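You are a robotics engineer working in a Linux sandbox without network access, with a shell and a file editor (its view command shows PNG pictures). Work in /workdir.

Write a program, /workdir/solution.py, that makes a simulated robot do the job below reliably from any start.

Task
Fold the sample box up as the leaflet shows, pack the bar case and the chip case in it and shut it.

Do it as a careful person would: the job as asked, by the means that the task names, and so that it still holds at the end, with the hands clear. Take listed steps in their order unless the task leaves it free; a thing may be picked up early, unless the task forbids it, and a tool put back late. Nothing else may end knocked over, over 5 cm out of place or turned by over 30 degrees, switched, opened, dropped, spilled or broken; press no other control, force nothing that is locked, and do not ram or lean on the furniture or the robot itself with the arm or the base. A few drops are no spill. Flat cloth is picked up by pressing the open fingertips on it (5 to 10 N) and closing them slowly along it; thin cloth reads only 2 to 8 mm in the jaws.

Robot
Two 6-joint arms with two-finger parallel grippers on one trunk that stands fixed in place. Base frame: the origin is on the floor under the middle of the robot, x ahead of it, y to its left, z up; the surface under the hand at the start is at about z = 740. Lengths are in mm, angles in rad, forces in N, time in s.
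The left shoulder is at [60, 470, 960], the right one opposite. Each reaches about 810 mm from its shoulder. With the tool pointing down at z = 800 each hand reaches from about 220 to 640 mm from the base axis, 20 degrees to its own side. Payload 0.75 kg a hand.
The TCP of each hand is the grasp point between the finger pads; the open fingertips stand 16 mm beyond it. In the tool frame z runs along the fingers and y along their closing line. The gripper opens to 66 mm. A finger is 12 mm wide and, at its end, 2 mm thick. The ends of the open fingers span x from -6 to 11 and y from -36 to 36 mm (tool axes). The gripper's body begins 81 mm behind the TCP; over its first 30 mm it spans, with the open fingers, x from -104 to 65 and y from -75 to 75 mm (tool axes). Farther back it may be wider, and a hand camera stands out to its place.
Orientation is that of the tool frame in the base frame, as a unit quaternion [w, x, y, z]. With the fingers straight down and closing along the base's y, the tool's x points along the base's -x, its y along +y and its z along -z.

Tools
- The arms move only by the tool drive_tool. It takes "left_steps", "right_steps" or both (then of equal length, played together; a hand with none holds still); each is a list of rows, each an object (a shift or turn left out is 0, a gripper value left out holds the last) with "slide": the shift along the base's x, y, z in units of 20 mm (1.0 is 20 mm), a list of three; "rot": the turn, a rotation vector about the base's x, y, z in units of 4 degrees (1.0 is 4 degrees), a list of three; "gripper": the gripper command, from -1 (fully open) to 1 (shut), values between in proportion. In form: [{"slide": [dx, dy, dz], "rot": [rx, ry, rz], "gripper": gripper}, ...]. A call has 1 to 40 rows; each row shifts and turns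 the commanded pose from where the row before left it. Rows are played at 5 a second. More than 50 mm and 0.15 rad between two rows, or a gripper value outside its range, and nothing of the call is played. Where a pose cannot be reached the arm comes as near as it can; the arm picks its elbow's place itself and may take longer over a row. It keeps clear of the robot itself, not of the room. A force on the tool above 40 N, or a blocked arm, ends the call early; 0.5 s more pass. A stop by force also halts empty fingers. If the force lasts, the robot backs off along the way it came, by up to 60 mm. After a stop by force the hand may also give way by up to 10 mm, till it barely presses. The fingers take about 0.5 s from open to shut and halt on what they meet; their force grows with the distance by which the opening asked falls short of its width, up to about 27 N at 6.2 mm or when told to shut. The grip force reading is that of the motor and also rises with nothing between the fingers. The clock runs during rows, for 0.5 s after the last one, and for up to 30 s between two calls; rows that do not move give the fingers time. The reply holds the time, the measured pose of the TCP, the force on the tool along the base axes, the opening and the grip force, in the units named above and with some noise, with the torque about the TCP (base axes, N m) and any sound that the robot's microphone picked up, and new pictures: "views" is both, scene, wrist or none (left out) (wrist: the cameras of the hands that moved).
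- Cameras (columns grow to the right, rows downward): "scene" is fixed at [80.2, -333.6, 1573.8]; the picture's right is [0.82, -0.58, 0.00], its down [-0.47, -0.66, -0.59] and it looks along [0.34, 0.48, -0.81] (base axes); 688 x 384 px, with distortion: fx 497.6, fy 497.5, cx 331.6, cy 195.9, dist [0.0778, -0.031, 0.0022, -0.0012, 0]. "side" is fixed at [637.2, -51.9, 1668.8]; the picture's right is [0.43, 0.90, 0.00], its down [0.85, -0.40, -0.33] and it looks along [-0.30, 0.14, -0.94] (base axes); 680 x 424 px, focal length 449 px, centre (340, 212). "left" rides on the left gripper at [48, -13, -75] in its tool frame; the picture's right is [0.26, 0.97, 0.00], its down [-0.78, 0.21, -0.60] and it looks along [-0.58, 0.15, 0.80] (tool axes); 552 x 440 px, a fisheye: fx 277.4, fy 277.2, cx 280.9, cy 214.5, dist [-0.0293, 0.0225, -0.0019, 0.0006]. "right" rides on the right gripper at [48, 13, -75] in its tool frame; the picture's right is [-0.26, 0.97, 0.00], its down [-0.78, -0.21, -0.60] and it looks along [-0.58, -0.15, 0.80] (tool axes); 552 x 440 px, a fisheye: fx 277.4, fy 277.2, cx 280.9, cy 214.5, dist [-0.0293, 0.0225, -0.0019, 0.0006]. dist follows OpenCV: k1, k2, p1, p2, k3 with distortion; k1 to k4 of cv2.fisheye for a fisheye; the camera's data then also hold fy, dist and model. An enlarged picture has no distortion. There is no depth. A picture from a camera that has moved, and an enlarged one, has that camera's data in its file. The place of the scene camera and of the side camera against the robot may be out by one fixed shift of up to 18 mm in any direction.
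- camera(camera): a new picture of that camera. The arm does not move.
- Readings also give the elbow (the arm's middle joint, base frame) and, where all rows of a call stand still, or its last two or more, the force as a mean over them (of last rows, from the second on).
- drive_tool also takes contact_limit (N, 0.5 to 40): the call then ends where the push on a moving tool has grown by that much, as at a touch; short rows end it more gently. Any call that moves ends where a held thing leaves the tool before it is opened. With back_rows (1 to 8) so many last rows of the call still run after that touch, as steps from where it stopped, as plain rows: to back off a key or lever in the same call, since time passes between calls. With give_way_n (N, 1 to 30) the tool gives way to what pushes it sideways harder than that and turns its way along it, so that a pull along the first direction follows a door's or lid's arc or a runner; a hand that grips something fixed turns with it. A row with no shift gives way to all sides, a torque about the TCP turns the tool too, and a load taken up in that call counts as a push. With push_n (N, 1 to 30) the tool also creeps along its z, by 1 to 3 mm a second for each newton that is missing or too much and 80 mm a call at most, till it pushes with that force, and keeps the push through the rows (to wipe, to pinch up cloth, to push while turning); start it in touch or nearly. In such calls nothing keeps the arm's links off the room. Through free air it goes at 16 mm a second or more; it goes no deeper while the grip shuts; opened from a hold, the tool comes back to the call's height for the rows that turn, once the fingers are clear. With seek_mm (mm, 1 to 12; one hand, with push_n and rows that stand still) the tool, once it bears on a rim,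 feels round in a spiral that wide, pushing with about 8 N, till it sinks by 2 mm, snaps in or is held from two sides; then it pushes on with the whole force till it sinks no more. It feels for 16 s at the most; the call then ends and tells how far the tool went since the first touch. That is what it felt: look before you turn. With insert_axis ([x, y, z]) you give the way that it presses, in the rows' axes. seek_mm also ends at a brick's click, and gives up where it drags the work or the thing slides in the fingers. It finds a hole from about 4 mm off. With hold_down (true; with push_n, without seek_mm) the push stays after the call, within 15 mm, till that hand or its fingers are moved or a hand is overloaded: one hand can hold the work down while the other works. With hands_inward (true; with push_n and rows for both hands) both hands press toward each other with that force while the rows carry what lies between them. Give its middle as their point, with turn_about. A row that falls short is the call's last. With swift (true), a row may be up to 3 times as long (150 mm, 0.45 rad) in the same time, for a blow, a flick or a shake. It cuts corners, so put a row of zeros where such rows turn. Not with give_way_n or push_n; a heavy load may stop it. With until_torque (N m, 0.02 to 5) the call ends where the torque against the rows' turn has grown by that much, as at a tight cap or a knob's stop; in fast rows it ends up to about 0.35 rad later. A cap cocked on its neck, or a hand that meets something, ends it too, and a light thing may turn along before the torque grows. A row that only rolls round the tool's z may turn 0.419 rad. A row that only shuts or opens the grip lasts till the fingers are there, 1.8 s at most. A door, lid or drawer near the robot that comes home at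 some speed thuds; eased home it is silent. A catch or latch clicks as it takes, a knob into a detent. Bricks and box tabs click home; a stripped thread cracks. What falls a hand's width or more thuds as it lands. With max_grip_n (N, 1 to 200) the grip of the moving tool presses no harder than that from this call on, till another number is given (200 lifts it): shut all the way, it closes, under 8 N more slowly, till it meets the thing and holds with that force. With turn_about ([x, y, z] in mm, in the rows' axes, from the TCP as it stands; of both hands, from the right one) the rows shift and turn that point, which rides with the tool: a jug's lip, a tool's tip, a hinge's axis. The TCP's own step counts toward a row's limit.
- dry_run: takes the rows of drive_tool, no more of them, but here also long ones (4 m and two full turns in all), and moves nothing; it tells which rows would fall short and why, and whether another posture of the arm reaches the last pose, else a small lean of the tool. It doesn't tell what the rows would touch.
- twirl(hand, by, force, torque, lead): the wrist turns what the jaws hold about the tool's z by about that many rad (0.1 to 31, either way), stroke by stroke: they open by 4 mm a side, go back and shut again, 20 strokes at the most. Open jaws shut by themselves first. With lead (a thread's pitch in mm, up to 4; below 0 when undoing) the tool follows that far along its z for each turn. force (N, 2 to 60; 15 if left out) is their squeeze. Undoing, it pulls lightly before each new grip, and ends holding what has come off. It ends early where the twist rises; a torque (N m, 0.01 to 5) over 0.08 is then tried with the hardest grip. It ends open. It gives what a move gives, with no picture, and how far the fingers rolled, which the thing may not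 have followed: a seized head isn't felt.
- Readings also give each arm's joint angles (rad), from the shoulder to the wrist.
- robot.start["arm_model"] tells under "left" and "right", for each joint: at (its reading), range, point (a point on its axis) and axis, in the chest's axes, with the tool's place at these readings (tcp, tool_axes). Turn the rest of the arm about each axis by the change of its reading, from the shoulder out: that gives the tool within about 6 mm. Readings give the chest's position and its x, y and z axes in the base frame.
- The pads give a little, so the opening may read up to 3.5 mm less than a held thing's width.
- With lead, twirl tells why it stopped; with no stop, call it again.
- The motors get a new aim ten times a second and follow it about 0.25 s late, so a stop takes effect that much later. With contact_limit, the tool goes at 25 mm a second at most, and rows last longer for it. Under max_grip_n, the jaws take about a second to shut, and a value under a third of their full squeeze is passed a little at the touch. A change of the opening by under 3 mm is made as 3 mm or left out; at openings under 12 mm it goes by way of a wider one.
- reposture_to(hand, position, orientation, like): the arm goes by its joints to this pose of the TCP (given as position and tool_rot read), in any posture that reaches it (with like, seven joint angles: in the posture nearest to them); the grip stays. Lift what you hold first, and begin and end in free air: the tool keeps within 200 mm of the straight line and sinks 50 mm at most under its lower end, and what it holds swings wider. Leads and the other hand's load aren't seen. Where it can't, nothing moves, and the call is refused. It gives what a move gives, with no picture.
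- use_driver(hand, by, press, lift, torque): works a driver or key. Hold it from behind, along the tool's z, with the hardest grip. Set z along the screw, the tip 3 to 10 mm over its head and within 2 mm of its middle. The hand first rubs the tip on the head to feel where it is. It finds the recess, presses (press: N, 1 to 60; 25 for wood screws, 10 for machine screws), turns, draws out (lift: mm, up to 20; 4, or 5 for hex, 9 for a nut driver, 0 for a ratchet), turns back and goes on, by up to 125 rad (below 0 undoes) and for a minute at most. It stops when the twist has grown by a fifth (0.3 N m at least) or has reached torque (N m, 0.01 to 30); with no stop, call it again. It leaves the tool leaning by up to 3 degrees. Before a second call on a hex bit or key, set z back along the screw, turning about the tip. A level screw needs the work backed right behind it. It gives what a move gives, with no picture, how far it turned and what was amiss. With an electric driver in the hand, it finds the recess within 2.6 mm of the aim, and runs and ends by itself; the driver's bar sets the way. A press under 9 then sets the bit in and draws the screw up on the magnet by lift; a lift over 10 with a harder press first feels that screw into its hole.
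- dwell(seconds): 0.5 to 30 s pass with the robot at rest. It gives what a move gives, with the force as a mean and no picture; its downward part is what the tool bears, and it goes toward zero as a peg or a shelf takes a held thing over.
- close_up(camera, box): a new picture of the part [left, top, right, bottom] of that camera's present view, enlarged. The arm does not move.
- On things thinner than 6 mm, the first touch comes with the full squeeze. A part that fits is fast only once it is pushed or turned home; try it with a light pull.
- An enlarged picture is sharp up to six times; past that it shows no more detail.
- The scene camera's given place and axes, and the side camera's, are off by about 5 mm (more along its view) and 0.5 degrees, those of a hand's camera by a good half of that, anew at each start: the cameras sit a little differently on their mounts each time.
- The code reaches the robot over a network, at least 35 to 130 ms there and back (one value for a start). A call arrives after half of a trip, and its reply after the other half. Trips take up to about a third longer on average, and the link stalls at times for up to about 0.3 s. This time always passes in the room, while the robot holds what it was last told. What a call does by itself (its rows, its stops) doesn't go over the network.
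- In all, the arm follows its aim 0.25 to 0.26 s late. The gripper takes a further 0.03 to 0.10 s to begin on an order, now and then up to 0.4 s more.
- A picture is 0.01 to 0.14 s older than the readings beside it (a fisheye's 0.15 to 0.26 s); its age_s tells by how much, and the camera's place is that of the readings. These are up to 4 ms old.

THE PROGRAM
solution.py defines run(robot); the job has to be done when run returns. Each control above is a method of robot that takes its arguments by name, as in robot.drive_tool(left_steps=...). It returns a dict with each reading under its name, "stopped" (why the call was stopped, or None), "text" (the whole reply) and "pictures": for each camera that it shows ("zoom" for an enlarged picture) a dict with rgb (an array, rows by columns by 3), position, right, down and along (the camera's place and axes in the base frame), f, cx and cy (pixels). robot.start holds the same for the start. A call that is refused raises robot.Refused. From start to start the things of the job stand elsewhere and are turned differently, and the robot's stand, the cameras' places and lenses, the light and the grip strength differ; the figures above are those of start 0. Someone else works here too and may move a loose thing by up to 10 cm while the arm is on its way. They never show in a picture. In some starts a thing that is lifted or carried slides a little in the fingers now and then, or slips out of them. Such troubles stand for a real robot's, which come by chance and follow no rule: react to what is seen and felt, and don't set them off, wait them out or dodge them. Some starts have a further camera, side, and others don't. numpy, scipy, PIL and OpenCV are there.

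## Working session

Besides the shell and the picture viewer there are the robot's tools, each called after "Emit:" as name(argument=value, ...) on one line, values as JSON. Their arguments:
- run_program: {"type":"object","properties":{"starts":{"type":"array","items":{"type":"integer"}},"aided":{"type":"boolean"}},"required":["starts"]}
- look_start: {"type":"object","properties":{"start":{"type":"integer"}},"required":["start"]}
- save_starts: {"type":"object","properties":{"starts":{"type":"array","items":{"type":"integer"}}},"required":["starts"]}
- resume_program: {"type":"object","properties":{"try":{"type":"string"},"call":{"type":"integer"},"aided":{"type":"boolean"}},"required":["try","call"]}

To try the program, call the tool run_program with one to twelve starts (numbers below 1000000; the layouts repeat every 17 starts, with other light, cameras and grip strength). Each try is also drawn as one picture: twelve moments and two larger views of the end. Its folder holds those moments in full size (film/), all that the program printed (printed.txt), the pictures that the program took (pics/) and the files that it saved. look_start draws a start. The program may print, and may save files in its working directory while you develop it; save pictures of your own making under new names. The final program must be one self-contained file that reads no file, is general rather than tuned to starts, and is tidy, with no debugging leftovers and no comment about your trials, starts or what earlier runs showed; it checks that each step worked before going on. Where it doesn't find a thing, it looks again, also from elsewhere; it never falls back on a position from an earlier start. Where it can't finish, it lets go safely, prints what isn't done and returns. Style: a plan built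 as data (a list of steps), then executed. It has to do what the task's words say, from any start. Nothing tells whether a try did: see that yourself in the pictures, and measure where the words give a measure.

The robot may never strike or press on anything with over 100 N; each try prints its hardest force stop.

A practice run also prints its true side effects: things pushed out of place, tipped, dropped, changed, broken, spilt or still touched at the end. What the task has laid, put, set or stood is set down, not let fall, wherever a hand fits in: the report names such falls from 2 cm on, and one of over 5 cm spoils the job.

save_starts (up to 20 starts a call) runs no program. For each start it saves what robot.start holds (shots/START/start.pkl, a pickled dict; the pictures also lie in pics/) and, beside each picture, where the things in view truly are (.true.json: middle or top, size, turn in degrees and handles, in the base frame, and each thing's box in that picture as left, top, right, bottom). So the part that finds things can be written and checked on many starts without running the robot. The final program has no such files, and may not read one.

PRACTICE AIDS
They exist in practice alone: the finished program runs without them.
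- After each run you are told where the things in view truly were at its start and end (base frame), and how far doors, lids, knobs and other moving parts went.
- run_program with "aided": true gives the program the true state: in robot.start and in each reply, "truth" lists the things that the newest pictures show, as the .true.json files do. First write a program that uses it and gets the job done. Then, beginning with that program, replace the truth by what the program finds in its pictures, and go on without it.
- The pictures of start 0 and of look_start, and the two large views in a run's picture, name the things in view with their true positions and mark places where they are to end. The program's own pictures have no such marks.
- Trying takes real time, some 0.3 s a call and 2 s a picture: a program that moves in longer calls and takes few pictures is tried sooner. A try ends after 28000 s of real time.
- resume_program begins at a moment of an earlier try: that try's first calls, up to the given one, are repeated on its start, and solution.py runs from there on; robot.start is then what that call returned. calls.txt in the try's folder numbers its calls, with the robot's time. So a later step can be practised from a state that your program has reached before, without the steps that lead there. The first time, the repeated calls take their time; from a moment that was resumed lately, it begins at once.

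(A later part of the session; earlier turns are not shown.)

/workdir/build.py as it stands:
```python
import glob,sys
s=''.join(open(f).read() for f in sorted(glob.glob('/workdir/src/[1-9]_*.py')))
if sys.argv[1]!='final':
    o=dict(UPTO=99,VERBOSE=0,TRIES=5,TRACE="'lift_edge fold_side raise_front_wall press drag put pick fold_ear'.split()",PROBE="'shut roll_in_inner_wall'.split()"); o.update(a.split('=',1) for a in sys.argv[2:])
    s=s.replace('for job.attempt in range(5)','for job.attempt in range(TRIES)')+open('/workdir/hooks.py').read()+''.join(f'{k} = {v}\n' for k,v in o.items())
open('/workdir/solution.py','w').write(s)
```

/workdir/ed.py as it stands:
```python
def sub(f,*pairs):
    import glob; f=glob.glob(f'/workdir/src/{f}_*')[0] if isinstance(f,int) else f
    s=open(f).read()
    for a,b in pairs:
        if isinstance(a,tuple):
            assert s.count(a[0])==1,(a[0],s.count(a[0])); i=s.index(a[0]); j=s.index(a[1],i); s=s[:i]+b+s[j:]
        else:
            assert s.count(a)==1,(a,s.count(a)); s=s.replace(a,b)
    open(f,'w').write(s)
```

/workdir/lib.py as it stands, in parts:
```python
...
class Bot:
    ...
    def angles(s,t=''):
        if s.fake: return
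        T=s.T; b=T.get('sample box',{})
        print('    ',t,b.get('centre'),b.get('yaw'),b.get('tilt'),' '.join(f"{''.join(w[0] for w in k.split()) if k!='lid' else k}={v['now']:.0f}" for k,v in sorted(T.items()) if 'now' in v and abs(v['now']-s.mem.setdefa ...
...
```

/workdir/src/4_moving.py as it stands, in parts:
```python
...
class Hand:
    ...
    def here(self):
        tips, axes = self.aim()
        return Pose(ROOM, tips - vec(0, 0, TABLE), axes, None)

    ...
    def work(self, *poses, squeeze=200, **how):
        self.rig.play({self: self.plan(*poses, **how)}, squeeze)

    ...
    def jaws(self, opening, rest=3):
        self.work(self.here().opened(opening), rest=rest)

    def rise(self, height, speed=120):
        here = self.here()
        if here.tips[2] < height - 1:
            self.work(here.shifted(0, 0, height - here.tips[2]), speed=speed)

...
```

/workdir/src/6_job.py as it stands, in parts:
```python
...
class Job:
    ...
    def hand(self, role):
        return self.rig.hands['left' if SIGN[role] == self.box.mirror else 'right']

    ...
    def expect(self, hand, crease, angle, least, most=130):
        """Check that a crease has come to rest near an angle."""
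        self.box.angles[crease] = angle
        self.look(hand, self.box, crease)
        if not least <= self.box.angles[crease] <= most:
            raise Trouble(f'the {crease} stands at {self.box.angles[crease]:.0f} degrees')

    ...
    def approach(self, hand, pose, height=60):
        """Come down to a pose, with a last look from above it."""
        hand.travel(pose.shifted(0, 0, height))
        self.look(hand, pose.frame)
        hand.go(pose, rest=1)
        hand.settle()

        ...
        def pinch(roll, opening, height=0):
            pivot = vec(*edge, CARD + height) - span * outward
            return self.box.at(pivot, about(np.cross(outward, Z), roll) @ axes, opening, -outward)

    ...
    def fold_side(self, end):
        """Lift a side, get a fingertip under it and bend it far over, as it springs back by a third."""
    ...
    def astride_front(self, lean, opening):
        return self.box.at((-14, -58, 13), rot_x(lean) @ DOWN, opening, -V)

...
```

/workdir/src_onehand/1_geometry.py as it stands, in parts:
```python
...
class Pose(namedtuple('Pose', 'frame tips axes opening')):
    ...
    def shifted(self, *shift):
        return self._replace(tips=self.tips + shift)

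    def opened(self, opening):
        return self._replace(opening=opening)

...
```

Emit:
resume_program(try="069_start64", call=138, aided=true)

```text
start 64: the program ran to its end; ended at 609 s after 217 calls; force stops 1, the hardest at 40 N; side effects: none; picture: runs/074_start64/film.png
truly, at the start (base frame, mm): sample box middle [324.0, 120.0, 741.0], turned -2.0 degrees; bar case middle [367.0, -175.0, 748.0], turned -153.0 degrees; sample box inside top [324.0, 122.0, 743.0], turned -2.0 degrees; chip case middle [540.0, -120.0, 748.0], turned -175.0 degrees; sample box back wall middle [327.0, 206.0, 741.0], turned to -0.0 degrees (shut 90.0, open 0.0); sample box inner wall middle [320.0, -30.0, 741.0], turned to -0.0 degrees (shut 90.0, open 0.0); sample box left side middle [224.0, 123.0, 741.0], turned to -0.0 degrees (shut 90.0, open 0.0); sample box left back ear middle [226.0, 206.0, 741.0], turned to 0.0 degrees (shut 90.0, open 0.0); sample box right side middle [425.0, 117.0, 741.0], turned to -0.0 degrees (shut 90.0, open 0.0); sample box front wall middle [322.0, 35.0, 741.0], turned to -0.0 degrees (shut 90.0, open 0.0); sample box wall top middle [321.0, 2.0, 741.0], turned to -0.0 degrees (shut 90.0, open 0.0); sample box right back ear middle [427.0, 200.0, 741.0], turned to 0.0 degrees (shut 90.0, open 0.0); sample box lid middle [330.0, 286.0, 741.0], turned to -0.0 degrees (shut 90.0, open 0.0); sample box left front ear middle [221.0, 41.0, 741.0], turned to -0.0 degrees (shut 90.0, open 0.0); sample box left lid wing middle [243.0, 292.0, 741.0], turned to 0.0 degrees (shut 90.0, open 0.0); sample box right front ear middle [422.0, 35.0, 741.0], turned to -0.0 degrees (shut 90.0, open 0.0)
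truly, at the end (base frame, mm): sample box middle [360.0, 6.0, 742.0], turned 2.0 degrees; bar case middle [288.0, -366.0, 748.0], turned -90.0 degrees; sample box inside top [360.0, 7.0, 743.0], turned 2.0 degrees; chip case middle [460.0, -368.0, 748.0], turned -90.0 degrees; sample box wall top middle [362.0, -48.0, 799.0], turned to 90.6 degrees (shut 90.0, open 0.0); sample box inner wall middle [362.0, -44.0, 771.0], turned to 88.7 degrees (shut 90.0, open 0.0); sample box front wall middle [362.0, -51.0, 771.0], turned to 89.5 degrees (shut 90.0, open 0.0); sample box right front ear middle [404.0, -46.0, 771.0], turned to 89.6 degrees (shut 90.0, open 0.0); sample box left front ear middle [320.0, -49.0, 771.0], turned to 89.6 degrees (shut 90.0, open 0.0); sample box right side middle [431.0, 8.0, 771.0], turned to 89.8 degrees (shut 90.0, open 0.0); sample box left side middle [288.0, 3.0, 771.0], turned to 89.8 degrees (shut 90.0, open 0.0); sample box right back ear middle [400.0, 60.0, 771.0], turned to 91.0 degrees (shut 90.0, open 0.0); sample box left back ear middle [316.0, 57.0, 771.0], turned to 90.6 degrees (shut 90.0, open 0.0); sample box back wall middle [356.0, 92.0, 742.0], turned to -0.3 degrees (shut 90.0, open 0.0); sample box lid flap middle [350.0, 248.0, 742.0], turned to 0.2 degrees (shut 90.0, open 0.0); sample box lid middle [353.0, 172.0, 742.0], turned to 0.1 degrees (shut 90.0, open 0.0)
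truly, parts that move: sample box back wall turns from 90 (shut) to 0 (open) degrees: -0 at the start, -0.6 to 1.5 on the way, -0.3 at the end; sample box inner wall turns from 90 (shut) to 0 (open) degrees: -0 at the start, -0 to 108.1 on the way, 88.7 at the end; sample box left side turns from 90 (shut) to 0 (open) degrees: -0 at the start, -0 to 148 on the way, 89.8 at the end; sample box left back ear turns from 90 (shut) to 0 (open) degrees: 0 at the start, -27.2 to 152.8 on the way, 90.6 at the end; sample box right side turns from 90 (shut) to 0 (open) degrees: -0 at the start, -0 to 145.4 on the way, 89.8 at the end; sample box front wall turns from 90 (shut) to 0 (open) degrees: -0 at the start, -2.9 to 90.5 on the way, 89.5 at the end; sample box wall top turns from 90 (shut) to 0 (open) degrees: -0 at the start, -0.8 to 97.7 on the way, 90.6 at the end; sample box right back ear turns from 90 (shut) to 0 (open) degrees: 0 at the start, -19.9 to 153.4 on the way, 91 at the end
fold up the far side: the far side stands at 5 degrees
```

```bash
cd /workdir; grep -v "sam .*nbe=" runs/074*/dev.txt | cut -c1-140
```

```text
    [151]l lift_edge:10 e[-0.8  2.8  0.9] F[ 2 -2 20] w65.3/0.1
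    [152]l lift_edge:11 e[0.3 2.7 1. ] F[-2 -1 10] w57.9/7.7
    [153]l lift_edge:12 e[ 0.1  1.9 -0.3] F[-11  10  12] w55.0/8.0
    [154]l lift_edge:14 e[ 1.7 -1.6 -0.2] F[ 6 -7 -4] w65.9/0.1
    [155]l lift_edge:15 e[ 0.8 -0.5 -0.4] F[ 6 -8 -4] w65.9/0.0
  [156]l sam 119/0 mv[0.8 1.9 0.1] d[-0.  -3.4 -0. ] ns=12/12
=== 5 fold up the near side | call 164 t 242
=== 6 draw the box nearer | call 184 t 276
    [200]l lift_edge:10 e[-0.9  2.6  0.6] F[ 0  0 16] w65.9/0.2
    [201]l lift_edge:11 e[-0.1  4.2  1.1] F[ 6 -1  7] w63.0/7.1
    [202]l lift_edge:12 e[-2.1  5.  -0.8] F[2 0 8] w49.3/0.0
    [203]l lift_edge:14 e[ 1.3 -1.1  2.7] F[-4  3  2] w65.9/0.1
    [204]l lift_edge:15 e[ 2.3 -1.6  8.7] F[-5  5 -3] w65.9/0.1
fold up the far side: the far side stands at 5 degrees
=== 7 fold up the far side | call 232 t 360
=== 8 fold in the near back ear | call 245 t 396
  [247]l sam 175/1 mv[-1.4 -1.3 -0.1] d[ 1.3 -3.3 -1. ] fbe=-7/-7 ffe=-6/-6 nfe=-11/-11
  [258]l sam 192/0 mv[ 2.   0.5 -0.2] d[ 2.3 -2.8 -0.2] fbe=94/91 ffe=-7/-6 nfe=-11/-11
=== 9 fold in the far back ear | call 259 t 427
  [265]l sam 212/0 mv[-1.  -1.1 -0. ] d[ 1.3 -3.9 -0.2] ffe=-7/-6 nfe=-11/-11
  [266]r sam 136/0 mv[ 0.3  0.7 -0. ] d[ 1.6 -3.1 -0.3] ffe=-6/-6 nfe=-11/-11
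  [268]l sam 119/0 mv[1.6 1.6 0.1] d[ 3.2 -1.6 -0.1] ffe=-6/-6 nfe=-11/-11
  [273]r sam 184/0 mv[-1.1 -2.5  0.2] d[ 2.1 -4.   0. ] ffe=-6/-6 nfe=-13
  [284]r sam 120/0 mv[-0.1 -1.4 -0.1] d[ 2.1 -5.4 -0.1] ffe=93/91 nfe=-13
=== 10 fold in the far front ear | call 285 t 480
  [287]r sam 81/0 mv[-0.1 -0.4 -0.2] d[ 2.  -5.9 -0.3] nfe=-11/-11
  [298]r sam 151/0 mv[0.4 1.1 0. ] d[ 2.3 -4.7 -0.2] nfe=91/91
=== 11 fold in the near front ear | call 299 t 513
    [313]r lift_edge:10 e[-1.8 -0.8 -1.7] F[ 0  0 13] w65.3/0.0
    [314]r lift_edge:11 e[-1.7 -1.3 -1.6] F[4 2 9] w60.5/8.9
    [315]r lift_edge:12 e[ 0.5 -1.9 -1.2] F[-1 -5 11] w56.6/8.1
    [316]r lift_edge:14 e[ 1.7  0.5 -2.4] F[1 0 1] w65.6/0.1
    [317]r lift_edge:15 e[ 0.7  0.  -0.7] F[ 9  8 -3] w65.6/0.0
  [318]r sam 44/0 mv[0.7 0.1 0.6] d[ 2.3 -4.7 -0.7] iw=8/8
  [324]r sam 106/0 mv[-1.5  2.6 -0.1] d[ 0.8 -3.1 -0.8] fw=50/50
=== 12 raise the front wall | call 325 t 557
    [331]r drive_in_tabs:3 e[ 0.6 -0.5  4.2] F[8 9 1] w15.4/28.7
    [332]r drive_in_tabs:4 e[ 1.2 -0.5  5.3] F[ -8 -14   5] w8.6/26.3
    [333]r drive_in_tabs:9 e[ 0.9 -0.1  7.6] F[ 1 -1 16] w8.3/26.2
    [334]r drive_in_tabs:10 e[ 1.1 -0.2  4.7] F[ -7 -11   4] w8.3/25.6
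    [335]r drive_in_tabs:11 e[-0.8  0.4  2.4] F[-5 -8  2] w28.2/0.1
    [336]r drive_in_tabs:12 e[0.6 2.  0.6] F[-1 -1 -5] w28.2/0.0
  [338]r sam 143/0 mv[-0.5  0.3 -0.6] d[ 1.3 -3.9 -0.4] fw=88/90 wt=80/76 iw=100/103
=== 13 roll in the inner wall | call 339 t 582
   ![352] heard: click, click
=== 14 seat the tabs | call 355 t 610
```

```bash
cd /workdir; cat > t.py <<'E'
from ed import sub
sub(6,
(("        if self.box.angles[crease] >= 6:\n","    def fold_side("),'''        wide, push = min(66, span + 4), -14 * Z - 4 * outward
        for tilt in (-1.8, -2.6, -1.2):
            if self.box.angles[crease] >= 6:
                return
            self.approach(hand, pinch(tilt, wide, 5))
            hand.work(pinch(tilt, wide), push=-14 * Z, speed=30, rest=1)
            hand.work(pinch(tilt, span - 1.5).opened(span - 12), push=push, squeeze=12, rest=4)
            hand.work(*[pinch(roll, span - 2).opened(None) for roll in np.linspace(5, 30, 5)],
                      push=push, squeeze=12, rest=18)
            hand.work(pinch(30, 66, 2), rest=2)
            hand.work(pinch(10, 66, 10), pinch(5, 66, 45), rest=1)
            self.expect(hand, crease, 13, -5)
        self.expect(hand, crease, 13, 6)

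'''),
("push=-22 * Z, rest=3)\n        hand.work(self.astride_front(-1, 9).opened(None))","push=-26 * Z, squeeze=17, rest=4)\n        hand.work(self.astride_front(-1, 9).opened(None), squeeze=17)"))
E
python3 t.py; cat > exp.py <<'E'
_d=Job.drive_in_tabs
def drive_in_tabs(self,hand):
    if self.attempt: return _d(self,hand)
    hand.jaws(60); hand.work(hand.here().shifted(0,-10,60)); hand.rise(130)
Job.drive_in_tabs=drive_in_tabs
E
python3 build.py dev TRIES=3 UPTO=14 "PROBE=['drive_in_tabs','roll_in_inner_wall']"  "BEFORE='exec(open(\"/workdir/exp.py\").read(),globals())'"
```

```text
(no output)
```

Emit:
resume_program(try="069_start60", call=354, aided=true)

```text
start 60: the program ran to its end; ended at 745 s after 77 calls; force stops 0; side effects: none; picture: runs/075_start60/film.png
truly, at the start (base frame, mm): sample box middle [267.0, 46.0, 741.0], turned 36.0 degrees; bar case middle [317.0, -196.0, 748.0], turned -127.0 degrees; sample box inside top [266.0, 47.0, 743.0], turned 36.0 degrees; chip case middle [479.0, -71.0, 748.0], turned -40.0 degrees; sample box right side middle [349.0, 104.0, 741.0], turned to -0.0 degrees (shut 90.0, open 0.0); sample box right front ear middle [397.0, 37.0, 741.0], turned to -0.0 degrees (shut 90.0, open 0.0); sample box right back ear middle [301.0, 171.0, 741.0], turned to 0.0 degrees (shut 90.0, open 0.0); sample box front wall middle [318.0, -24.0, 741.0], turned to -0.0 degrees (shut 90.0, open 0.0); sample box inner wall middle [355.0, -76.0, 741.0], turned to -0.0 degrees (shut 90.0, open 0.0); sample box back wall middle [217.0, 115.0, 741.0], turned to -0.0 degrees (shut 90.0, open 0.0); sample box wall top middle [336.0, -50.0, 741.0], turned to -0.0 degrees (shut 90.0, open 0.0);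 sample box left front ear middle [234.0, -80.0, 741.0], turned to -0.0 degrees (shut 90.0, open 0.0); sample box left side middle [186.0, -13.0, 741.0], turned to -0.0 degrees (shut 90.0, open 0.0); sample box right lid wing middle [240.0, 234.0, 741.0], turned to 0.0 degrees (shut 90.0, open 0.0); sample box lid middle [171.0, 181.0, 741.0], turned to -0.0 degrees (shut 90.0, open 0.0); sample box left back ear middle [138.0, 54.0, 741.0], turned to 0.0 degrees (shut 90.0, open 0.0)
truly, at the end (base frame, mm): sample box middle [364.0, 6.0, 742.0], turned 1.0 degrees; bar case middle [289.0, -368.0, 748.0], turned -90.0 degrees; sample box inside top [364.0, 8.0, 743.0], turned 1.0 degrees; chip case middle [454.0, -366.0, 748.0], turned -90.0 degrees; sample box wall top middle [365.0, -47.0, 800.0], turned to 88.4 degrees (shut 90.0, open 0.0); sample box inner wall middle [365.0, -44.0, 771.0], turned to 90.9 degrees (shut 90.0, open 0.0); sample box front wall middle [365.0, -51.0, 771.0], turned to 89.5 degrees (shut 90.0, open 0.0); sample box left side middle [293.0, 5.0, 771.0], turned to 89.1 degrees (shut 90.0, open 0.0); sample box right side middle [435.0, 7.0, 771.0], turned to 91.1 degrees (shut 90.0, open 0.0); sample box left back ear middle [321.0, 58.0, 771.0], turned to 90.9 degrees (shut 90.0, open 0.0); sample box right back ear middle [405.0, 61.0, 770.0], turned to 88.9 degrees (shut 90.0, open 0.0); sample box back wall middle [363.0, 92.0, 742.0], turned to -0.2 degrees (shut 90.0, open 0.0); sample box lid flap middle [360.0, 248.0, 742.0], turned to 0.1 degrees (shut 90.0, open 0.0); sample box lid middle [362.0, 172.0, 742.0], turned to 0.3 degrees (shut 90.0, open 0.0); sample box left lid wing middle [275.0, 173.0, 742.0], turned to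 0.0 degrees (shut 90.0, open 0.0); sample box right lid wing middle [449.0, 176.0, 742.0], turned to 0.2 degrees (shut 90.0, open 0.0)
truly, parts that move: sample box right side turns from 90 (shut) to 0 (open) degrees: -0 at the start, -0 to 144.7 on the way, 91.1 at the end; sample box right front ear turns from 90 (shut) to 0 (open) degrees: -0 at the start, -17.9 to 153.4 on the way, 89.6 at the end; sample box right back ear turns from 90 (shut) to 0 (open) degrees: 0 at the start, -18.1 to 154.1 on the way, 88.9 at the end; sample box front wall turns from 90 (shut) to 0 (open) degrees: -0 at the start, -5.8 to 90.5 on the way, 89.5 at the end; sample box inner wall turns from 90 (shut) to 0 (open) degrees: -0 at the start, -0 to 106.9 on the way, 90.9 at the end; sample box back wall turns from 90 (shut) to 0 (open) degrees: -0 at the start, -0.6 to 1.8 on the way, -0.2 at the end; sample box wall top turns from 90 (shut) to 0 (open) degrees: -0 at the start, -1.1 to 97.1 on the way, 88.4 at the end; sample box left front ear turns from 90 (shut) to 0 (open) degrees: -0 at the start, -23.9 to 153.5 on the way, 89.6 at the end
roll in the inner wall: the front wall stands at 52 degrees
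```

```bash
cd /workdir; cat runs/075*/dev.txt | cut -c1-140
```

```text
    [355]r roll_in_inner_wall:14 e[2.  0.1 1.2] F[ 6  4 -4] w65.8/0.0
    [356]r roll_in_inner_wall:15 e[-1.3  0.5 -1.2] F[-6 -4  4] w65.8/0.0
    [357]r roll_in_inner_wall:22 e[ 1.8 -1.3  2.9] F[-6 -9  3] w62.5/0.0
       box 360 5 741 2.0 0 fbe=92 ffe=91 fs=90 fw=90 iw=21 nbe=91 nfe=90 ns=88 wt=61
    [359]r roll_in_inner_wall:23 e[1.5 1.6 7.7] F[ 3  5 -2] w29.9/0.9
       box 360 6 741 1.0 0 iw=57 ns=90 wt=97
    [361]r roll_in_inner_wall:25 e[ 1.  -0.1  4.8] F[ 7  9 -4] w19.4/16.8
       box 360 6 741 1.0 0 ffe=90 fw=89 iw=80 wt=86
    [363]r drive_in_tabs:2 e[1.3 0.8 4.4] F[-5 -8  4] w59.4/0.9
       box 360 6 741 1.0 0 iw=61 wt=81
    [365]r drive_in_tabs:2 e[0.4 0.3 1.2] F[ 7  9 -4] w59.4/0.1
       box 360 6 741 1.0 0 fw=52 iw=40 nfe=89 ns=88 wt=53
    [367]r drive_in_tabs:2 e[-0.1  0.1  1.1] F[-1 -1 -4] w59.4/0.1
    [368]r roll_in_inner_wall:27 e[-0.5  1.6  3.7] F[ 7  6 -1] w66.0/0.0
       box 360 6 741 1.0 0 
  [370]r sam 162/23 mv[ 0.5  1.  -1. ] d[ 1.1 -3.2 -0.2] fw=52/52 wt=80/53 iw=100/40 fbe=95/92
roll in the inner wall: the front wall stands at 52 degrees
  [379]l sam 172/0 mv[-0.4  1.  -0.2] d[ 0.8 -2.2 -0.4] fw=53/52 wt=79/53 iw=100/40
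  [380]r sam 105/0 mv[ 0.4 -5.4  0.6] d[ 1.1 -7.6  0.2] fw=66/52 wt=79/53 iw=100/40
  [384]l sam 177/5 mv[1.3 4.1 0.2] d[ 1.5 -4.1  0.2] fw=57/52
    [389]l press:5 e[-0.7 -0.6  1.2] F[ 8 -8  0] w1.8/32.9
    [390]l press:7 e[-1.4 -0.4  1. ] F[ 6 -5 16] w1.8/33.0
    [391]r roll_in_inner_wall:18 e[-1.2 -2.  -5.8] F[ 0 -2  3] w66.0/0.1
    [392]r roll_in_inner_wall:19 e[-1.6 -1.4  0.5] F[-5 -4  4] w66.0/0.1
    [393]r roll_in_inner_wall:22 e[-0.4 -1.8  1. ] F[-6 -9  2] w62.3/0.4
       box 362 7 741 1.0 0 fbe=89 fs=92 fw=82
    [395]r roll_in_inner_wall:23 e[-0.4  1.3  4.8] F[ 5 11 -3] w29.0/1.3
       box 362 7 741 1.0 0 fw=89 iw=71 wt=89
    [397]r roll_in_inner_wall:25 e[-0.5  0.4  1.5] F[6 8 0] w17.4/6.8
       box 362 7 741 1.0 0 iw=92 wt=78
    [399]r drive_in_tabs:3 e[-0.7  1.1  0.7] F[ 9 12 -2] w15.2/33.3
       box 361 7 743 2.0 1 iw=107 wt=67
   ![401] heard: click, click
    [401]r drive_in_tabs:4 e[-0.9  0.7  2.6] F[ -8 -11   2] w8.6/32.4
       box 360 6 742 2.0 0 fw=90 iw=100 wt=81
    [403]r drive_in_tabs:9 e[-1.   1.3  4.2] F[ 0  0 16] w8.6/17.1
       box 360 6 741 2.0 0 
    [405]r drive_in_tabs:10 e[-1.   1.3  1.7] F[-8 -8  1] w8.6/16.8
       box 360 6 742 2.0 0 
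    [407]r drive_in_tabs:11 e[0.4 0.5 1.4] F[-4 -7  3] w28.6/0.0
       box 360 6 742 2.0 0 
    [409]r drive_in_tabs:12 e[ 1.2 -0.  -1. ] F[-1 -1 -5] w28.6/0.1
    [410]r roll_in_inner_wall:27 e[1.4 1.4 1.9] F[ 7  7 -2] w65.6/0.0
       box 360 7 742 2.0 0 
  [412]r sam 143/0 mv[-0.2  2.   0.3] d[ 1.3 -3.1 -0.5] fw=88/90 wt=80/81 iw=100/98
=== 13 roll in the inner wall | call 413 t 716
    [428]r press:7 e[-2.1 -2.5  1.3] F[ 6  6 21] w55.4/0.0
=== 14 seat the tabs | call 431 t 745
```

```bash
cd /workdir; python3 build.py dev TRIES=3 UPTO=14 "PROBE=['drive_in_tabs']"
```

```text
(no output)
```

Emit:
resume_program(try="069_start55", call=349, aided=true)

```text
start 55: the program ran to its end; ended at 699 s after 54 calls; force stops 0; side effects: none; picture: runs/076_start55/film.png
truly, at the start (base frame, mm): sample box middle [351.0, 203.0, 741.0], turned 45.0 degrees; bar case middle [333.0, -92.0, 748.0], turned 66.0 degrees; sample box inside top [350.0, 204.0, 743.0], turned 45.0 degrees; chip case middle [450.0, -86.0, 748.0], turned 143.0 degrees; sample box front wall middle [412.0, 142.0, 741.0], turned to -0.0 degrees (shut 90.0, open 0.0); sample box right side middle [423.0, 274.0, 741.0], turned to -0.0 degrees (shut 90.0, open 0.0); sample box wall top middle [435.0, 119.0, 741.0], turned to -0.0 degrees (shut 90.0, open 0.0); sample box back wall middle [291.0, 263.0, 741.0], turned to -0.0 degrees (shut 90.0, open 0.0); sample box left side middle [280.0, 132.0, 741.0], turned to -0.0 degrees (shut 90.0, open 0.0); sample box right front ear middle [481.0, 215.0, 741.0], turned to -0.0 degrees (shut 90.0, open 0.0); sample box left front ear middle [338.0, 73.0, 741.0], turned to -0.0 degrees (shut 90.0, open 0.0); sample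 box inner wall middle [457.0, 96.0, 741.0], turned to -0.0 degrees (shut 90.0, open 0.0); sample box right back ear middle [364.0, 332.0, 741.0], turned to 0.0 degrees (shut 90.0, open 0.0); sample box left back ear middle [222.0, 190.0, 741.0], turned to 0.0 degrees (shut 90.0, open 0.0); sample box lid middle [234.0, 320.0, 741.0], turned to -0.0 degrees (shut 90.0, open 0.0); sample box right lid wing middle [294.0, 384.0, 741.0], turned to 0.0 degrees (shut 90.0, open 0.0)
truly, at the end (base frame, mm): sample box middle [370.0, -5.0, 742.0], turned 1.0 degrees; bar case middle [287.0, -367.0, 748.0], turned 90.0 degrees; sample box inside top [370.0, -3.0, 743.0], turned 1.0 degrees; chip case middle [454.0, -368.0, 748.0], turned 90.0 degrees; sample box wall top middle [371.0, -58.0, 800.0], turned to 81.5 degrees (shut 90.0, open 0.0); sample box inner wall middle [371.0, -55.0, 772.0], turned to 97.7 degrees (shut 90.0, open 0.0); sample box front wall middle [371.0, -62.0, 771.0], turned to 89.6 degrees (shut 90.0, open 0.0); sample box left front ear middle [329.0, -59.0, 771.0], turned to 89.6 degrees (shut 90.0, open 0.0); sample box left side middle [298.0, -7.0, 771.0], turned to 89.7 degrees (shut 90.0, open 0.0); sample box right side middle [442.0, -3.0, 771.0], turned to 88.8 degrees (shut 90.0, open 0.0); sample box left back ear middle [326.0, 47.0, 771.0], turned to 90.6 degrees (shut 90.0, open 0.0); sample box right back ear middle [411.0, 49.0, 771.0], turned to 90.7 degrees (shut 90.0, open 0.0); sample box back wall middle [368.0, 81.0, 742.0], turned to -0.4 degrees (shut 90.0, open 0.0); sample box lid flap middle [364.0, 237.0, 742.0], turned to 0.1 degrees (shut 90.0, open 0.0); sample box lid middle [366.0, 161.0, 742.0], turned to 0.3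 degrees (shut 90.0, open 0.0); sample box left lid wing middle [279.0, 162.0, 742.0], turned to 0.3 degrees (shut 90.0, open 0.0)
truly, parts that move: sample box front wall turns from 90 (shut) to 0 (open) degrees: -0 at the start, -0 to 90.3 on the way, 89.6 at the end; sample box right side turns from 90 (shut) to 0 (open) degrees: -0 at the start, -0 to 88.8 on the way, 88.8 at the end; sample box wall top turns from 90 (shut) to 0 (open) degrees: -0 at the start, -0 to 81.5 on the way, 81.5 at the end; sample box back wall turns from 90 (shut) to 0 (open) degrees: -0 at the start, -1.7 to 2.1 on the way, -0.4 at the end; sample box left side turns from 90 (shut) to 0 (open) degrees: -0 at the start, -0 to 89.8 on the way, 89.7 at the end; sample box right front ear turns from 90 (shut) to 0 (open) degrees: -0 at the start, -0 to 89.6 on the way, 89.6 at the end; sample box left front ear turns from 90 (shut) to 0 (open) degrees: -0 at the start, -0 to 89.8 on the way, 89.6 at the end; sample box inner wall turns from 90 (shut) to 0 (open) degrees: -0 at the start, -0 to 108.8 on the way, 97.7 at the end
seat the tabs: the tabs have not clicked home
```

```bash
cd /workdir; cat runs/076*/dev.txt | cut -c1-140; for s in 54 64; do grep -B8 -A3 "STOP.*force" runs/069_start$s/dev.txt | cut -c1-140; done; grep -B3 -A12 "set the bar case aside:" runs/069_start6[45]/dev.txt | cut -c16-150
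```

```text
    [350]l release:5 e[ 6.  -8.1  9.4] F[-4  4 -2] w1.9/19.9
    [351]l release:7 e[ 5.1 -7.5  8. ] F[ 8 -6 -2] w24.0/0.1
    [353]l withdraw:5 e[ 6.2 -8.1 10.1] F[ 6 -6  0] w65.8/0.0
  [356]l sam 185/0 mv[ 6.6 -7.4  0.4] d[ 0.8  1.2 -0.8] wt=80/70 iw=100/109 fbe=95/91
    [364]r press:7 e[-2.6 -2.9  0.1] F[ 3  2 18] w55.9/0.1
seat the tabs: the tabs have not clicked home
    [383]r drive_in_tabs:3 e[-0.5 -1.9 -4.3] F[8 9 1] w8.4/19.9
       box 368 -2 756 1.0 15 bw=-2 fbe=91 fs=88 fw=90 iw=106 nbe=91 nfe=90 ns=90 wt=74
    [385]r drive_in_tabs:4 e[1.9 1.1 1.9] F[ -6 -11   4] w8.4/19.8
       box 370 -2 744 1.0 2 bw=2 iw=104 wt=76
    [387]r drive_in_tabs:9 e[-0.8 -0.7 -0.9] F[ 7 10 16] w8.4/19.4
       box 368 -4 742 1.0 0 bw=-0 iw=102 wt=78
    [389]r drive_in_tabs:10 e[1.6 0.3 1.6] F[-2 -4 -4] w8.4/20.2
       box 370 -3 746 1.0 1 
    [391]r drive_in_tabs:11 e[ 1.  -0.  -0.1] F[ 6  9 -4] w28.3/0.0
       box 370 -5 742 2.0 0 
    [393]r drive_in_tabs:12 e[ 2.2  0.4 -1.7] F[ 0  0 -5] w28.3/0.0
  [395]r sam 105/0 mv[ 1.4 -1.1 -0.3] d[ 2.5 -2.4 -0.9] wt=80/78 iw=100/101
   ![400] heard: click, click
    [400]r press:7 e[-1.8 -3.   0.4] F[ 6  3 15] w56.6/1.2
=== 14 seat the tabs | call 403 t 699
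    [50]r put:3 e[-2.2 -1.1 -9. ] F[15  1 -5] w50.7/33.1
    [51]r put:5 e[ 0.6 -0.1 -3.6] F[ 6 -4 -6] w50.7/32.9
    [52]r put:6 e[ 1.1 -0.4  1.5] F[-6  4  3] w50.7/33.6
    [53]r put:7 e[ 1.  -0.8  2.1] F[-4  1  7] w50.7/33.0
    [54]r put:13 e[-0.2 -1.  -0.1] F[-5  4  5] w60.8/0.1
    [55]r put:14 e[ 0.6 -0.8  0.5] F[ 0  0 -6] w60.8/0.1
=== 2 set the chip case aside | call 57 t 76
    [66]l press:7 e[-0.7  2.7 -0. ] F[-1  2 18] w11.5/0.1
   STOP[67] stopped in row 3 (left hand): the force on the tool passed its limit at 41 N (the readings are from 
bring the blank between the hands: stopped in row 3 (left hand): the force on the tool passed its limit at 41 N (the readings are from after
    [83]l press:7 e[ 0.8  2.4 -0.1] F[-5 11 21] w11.8/0.0
    [94]l press:7 e[0.4 1.1 0.7] F[ 2 -3 16] w12.6/0.1
    [72]r put:3 e[-1.1 -0.5 -3.7] F[-1 -2 -5] w50.9/30.0
    [73]r put:5 e[-0.3  0.3  0.3] F[ 7  1 -5] w50.9/30.5
    [74]r put:6 e[-1. -0. -1.] F[3 0 2] w50.9/29.7
    [75]r put:7 e[0.8 0.2 0.7] F[-8 -1  4] w50.9/29.7
    [76]r put:13 e[-0.2 -0.5  0.2] F[ 8  1 -4] w60.8/0.1
    [77]r put:14 e[ 2.5 -0.1  2.3] F[ 0  0 -4] w60.8/0.1
=== 2 set the chip case aside | call 79 t 94
    [88]l press:7 e[-1.3  1.8  2.2] F[ 1  1 20] w12.2/0.3
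   STOP[89] stopped in row 5 (left hand): the force on the tool passed its limit at 40 N (the readings are from 
bring the blank between the hands: stopped in row 5 (left hand): the force on the tool passed its limit at 40 N (the readings are from after
  [95]l sam 256/0 mv[  9.5 -19.4  -0.3] d[-9.  17.4 -1. ] BAD
    [108]l press:7 e[-0.4  1.1  1.2] F[ 3 -1 20] w11.8/0.3
4/dev.txt-    [33]r pick:24 e[-1.2  0.  -0.3] F[-4 -5  2] w49.0/29.8
4/dev.txt-   STOP[34] stopped in row 3 (right hand): the held thing left the tool; the commanded pose is now the measured 
4/dev.txt-    [34]r put:3 e[0. 0. 0.] F[0 1 0] w0.0/22.9
4/dev.txt:set the bar case aside: stopped in row 3 (right hand): the held thing left the tool
4/dev.txt-    [46]r pick:14 e[-1.4 -3.  -2.6] F[-5 -6  1] w65.9/0.0
4/dev.txt-    [48]r pick:20 e[-1.5 -0.6 -1.6] F[2 1 3] w65.9/0.1
4/dev.txt-    [49]r pick:21 e[0.3 0.8 0.5] F[-6 -6  2] w65.9/0.0
4/dev.txt-    [50]r pick:21 e[1.2 0.3 0.6] F[ 6  6 -3] w65.9/0.1
4/dev.txt-    [51]r pick:21 e[0.4 0.  1.2] F[ 6  6 -3] w65.9/0.0
4/dev.txt-    [53]r pick:23 e[-2.1 -0.6  0.1] F[2 1 3] w65.9/0.0
4/dev.txt-    [54]r pick:24 e[-0.8 -1.3 -0.4] F[-5 -5  2] w49.0/30.1
4/dev.txt-    [55]r put:3 e[ 0.1  0.7 -0.1] F[-2 -1 -6] w49.0/29.8
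4/dev.txt-    [56]r put:5 e[-1.2  1.2  3.1] F[ 6  4 -4] w49.0/30.1
4/dev.txt-    [57]r put:6 e[-3.  -1.5 -3.1] F[3 1 4] w49.0/29.8
4/dev.txt-    [58]r put:7 e[-2.7 -1.6 -0.2] F[-2  0  8] w49.0/30.0
4/dev.txt-    [59]r put:13 e[-0.2 -0.5  1.6] F[ 1  0 -6] w58.9/0.1

5/dev.txt-    [37]r put:3 e[ 0.5  2.1 -0.2] F[-1 -1 -6] w49.0/33.1
5/dev.txt-   STOP[38] stopped in row 7 (right hand): the held thing left the tool; the commanded pose is now the measured 
5/dev.txt-    [38]r put:5 e[0. 0. 0.] F[1 1 1] w0.0/26.3
5/dev.txt:set the bar case aside: stopped in row 7 (right hand): the held thing left the tool
5/dev.txt-    [50]r pick:14 e[-1.5 -1.8 -0.1] F[0 0 4] w65.9/0.1
5/dev.txt-    [52]r pick:20 e[-0.8  0.7 -0.6] F[-2 -4  3] w65.9/0.1
5/dev.txt-    [53]r pick:21 e[ 0.2 -0.6 -0.3] F[ 4  6 -6] w65.9/0.0
5/dev.txt-    [55]r pick:23 e[-0.8 -1.5 -0.3] F[0 3 3] w65.9/0.1
5/dev.txt-    [56]r pick:24 e[ 0.5 -0.1 -0.6] F[-4 -5  2] w49.0/33.6
5/dev.txt-    [57]r put:3 e[ 2.1  0.9 -0.3] F[-1 -1 -6] w49.0/32.9
5/dev.txt-    [58]r put:5 e[-0.4 -0.4  2.7] F[ 5  4 -5] w49.0/33.0
5/dev.txt-    [59]r put:6 e[-1.4 -1.4 -2.1] F[2 1 4] w49.0/33.3
5/dev.txt-    [60]r put:7 e[-1.1 -0.8 -0.3] F[ 1 -1  9] w49.0/32.6
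5/dev.txt-    [61]r put:13 e[-0.2  0.1  0.9] F[ 1 -1 -7] w59.0/0.0
5/dev.txt-    [62]r put:14 e[3.9 2.5 3.4] F[ 1  0 -7] w59.0/0.0
5/dev.txt-=== 1 set the bar case aside | call 64 t 74
```

```bash
cd /workdir && ls && wc -l src/*.py hooks.py build.py && ls runs | tail -20
```

```text
__pycache__
a.png
b.png
build.py
c.png
cal.py
cal2.py
cs.py
data.py
dev.py
ed.py
ev.py
exp.py
fake.py
hooks.py
job.py
job_053.py
kin.py
lib.py
lib_053.py
lifts.py
ls.py
mont.py
pics
runs
rv.py
shots
solution.py
src
src_onehand
st.py
start0
stiff.py
t.py
top.py
tv.py
vis.py
  168 src/1_geometry.py
  111 src/2_models.py
  241 src/3_sight.py
  192 src/4_moving.py
   94 src/5_tracking.py
  688 src/6_job.py
  108 hooks.py
    6 build.py
 1608 total
068_start39
069_start51
069_start54
069_start55
069_start56
069_start59
069_start60
069_start61
069_start63
069_start64
069_start65
069_start66
069_start67
070_start55
071_start55
072_start55
073_start55
074_start64
075_start60
076_start55
```

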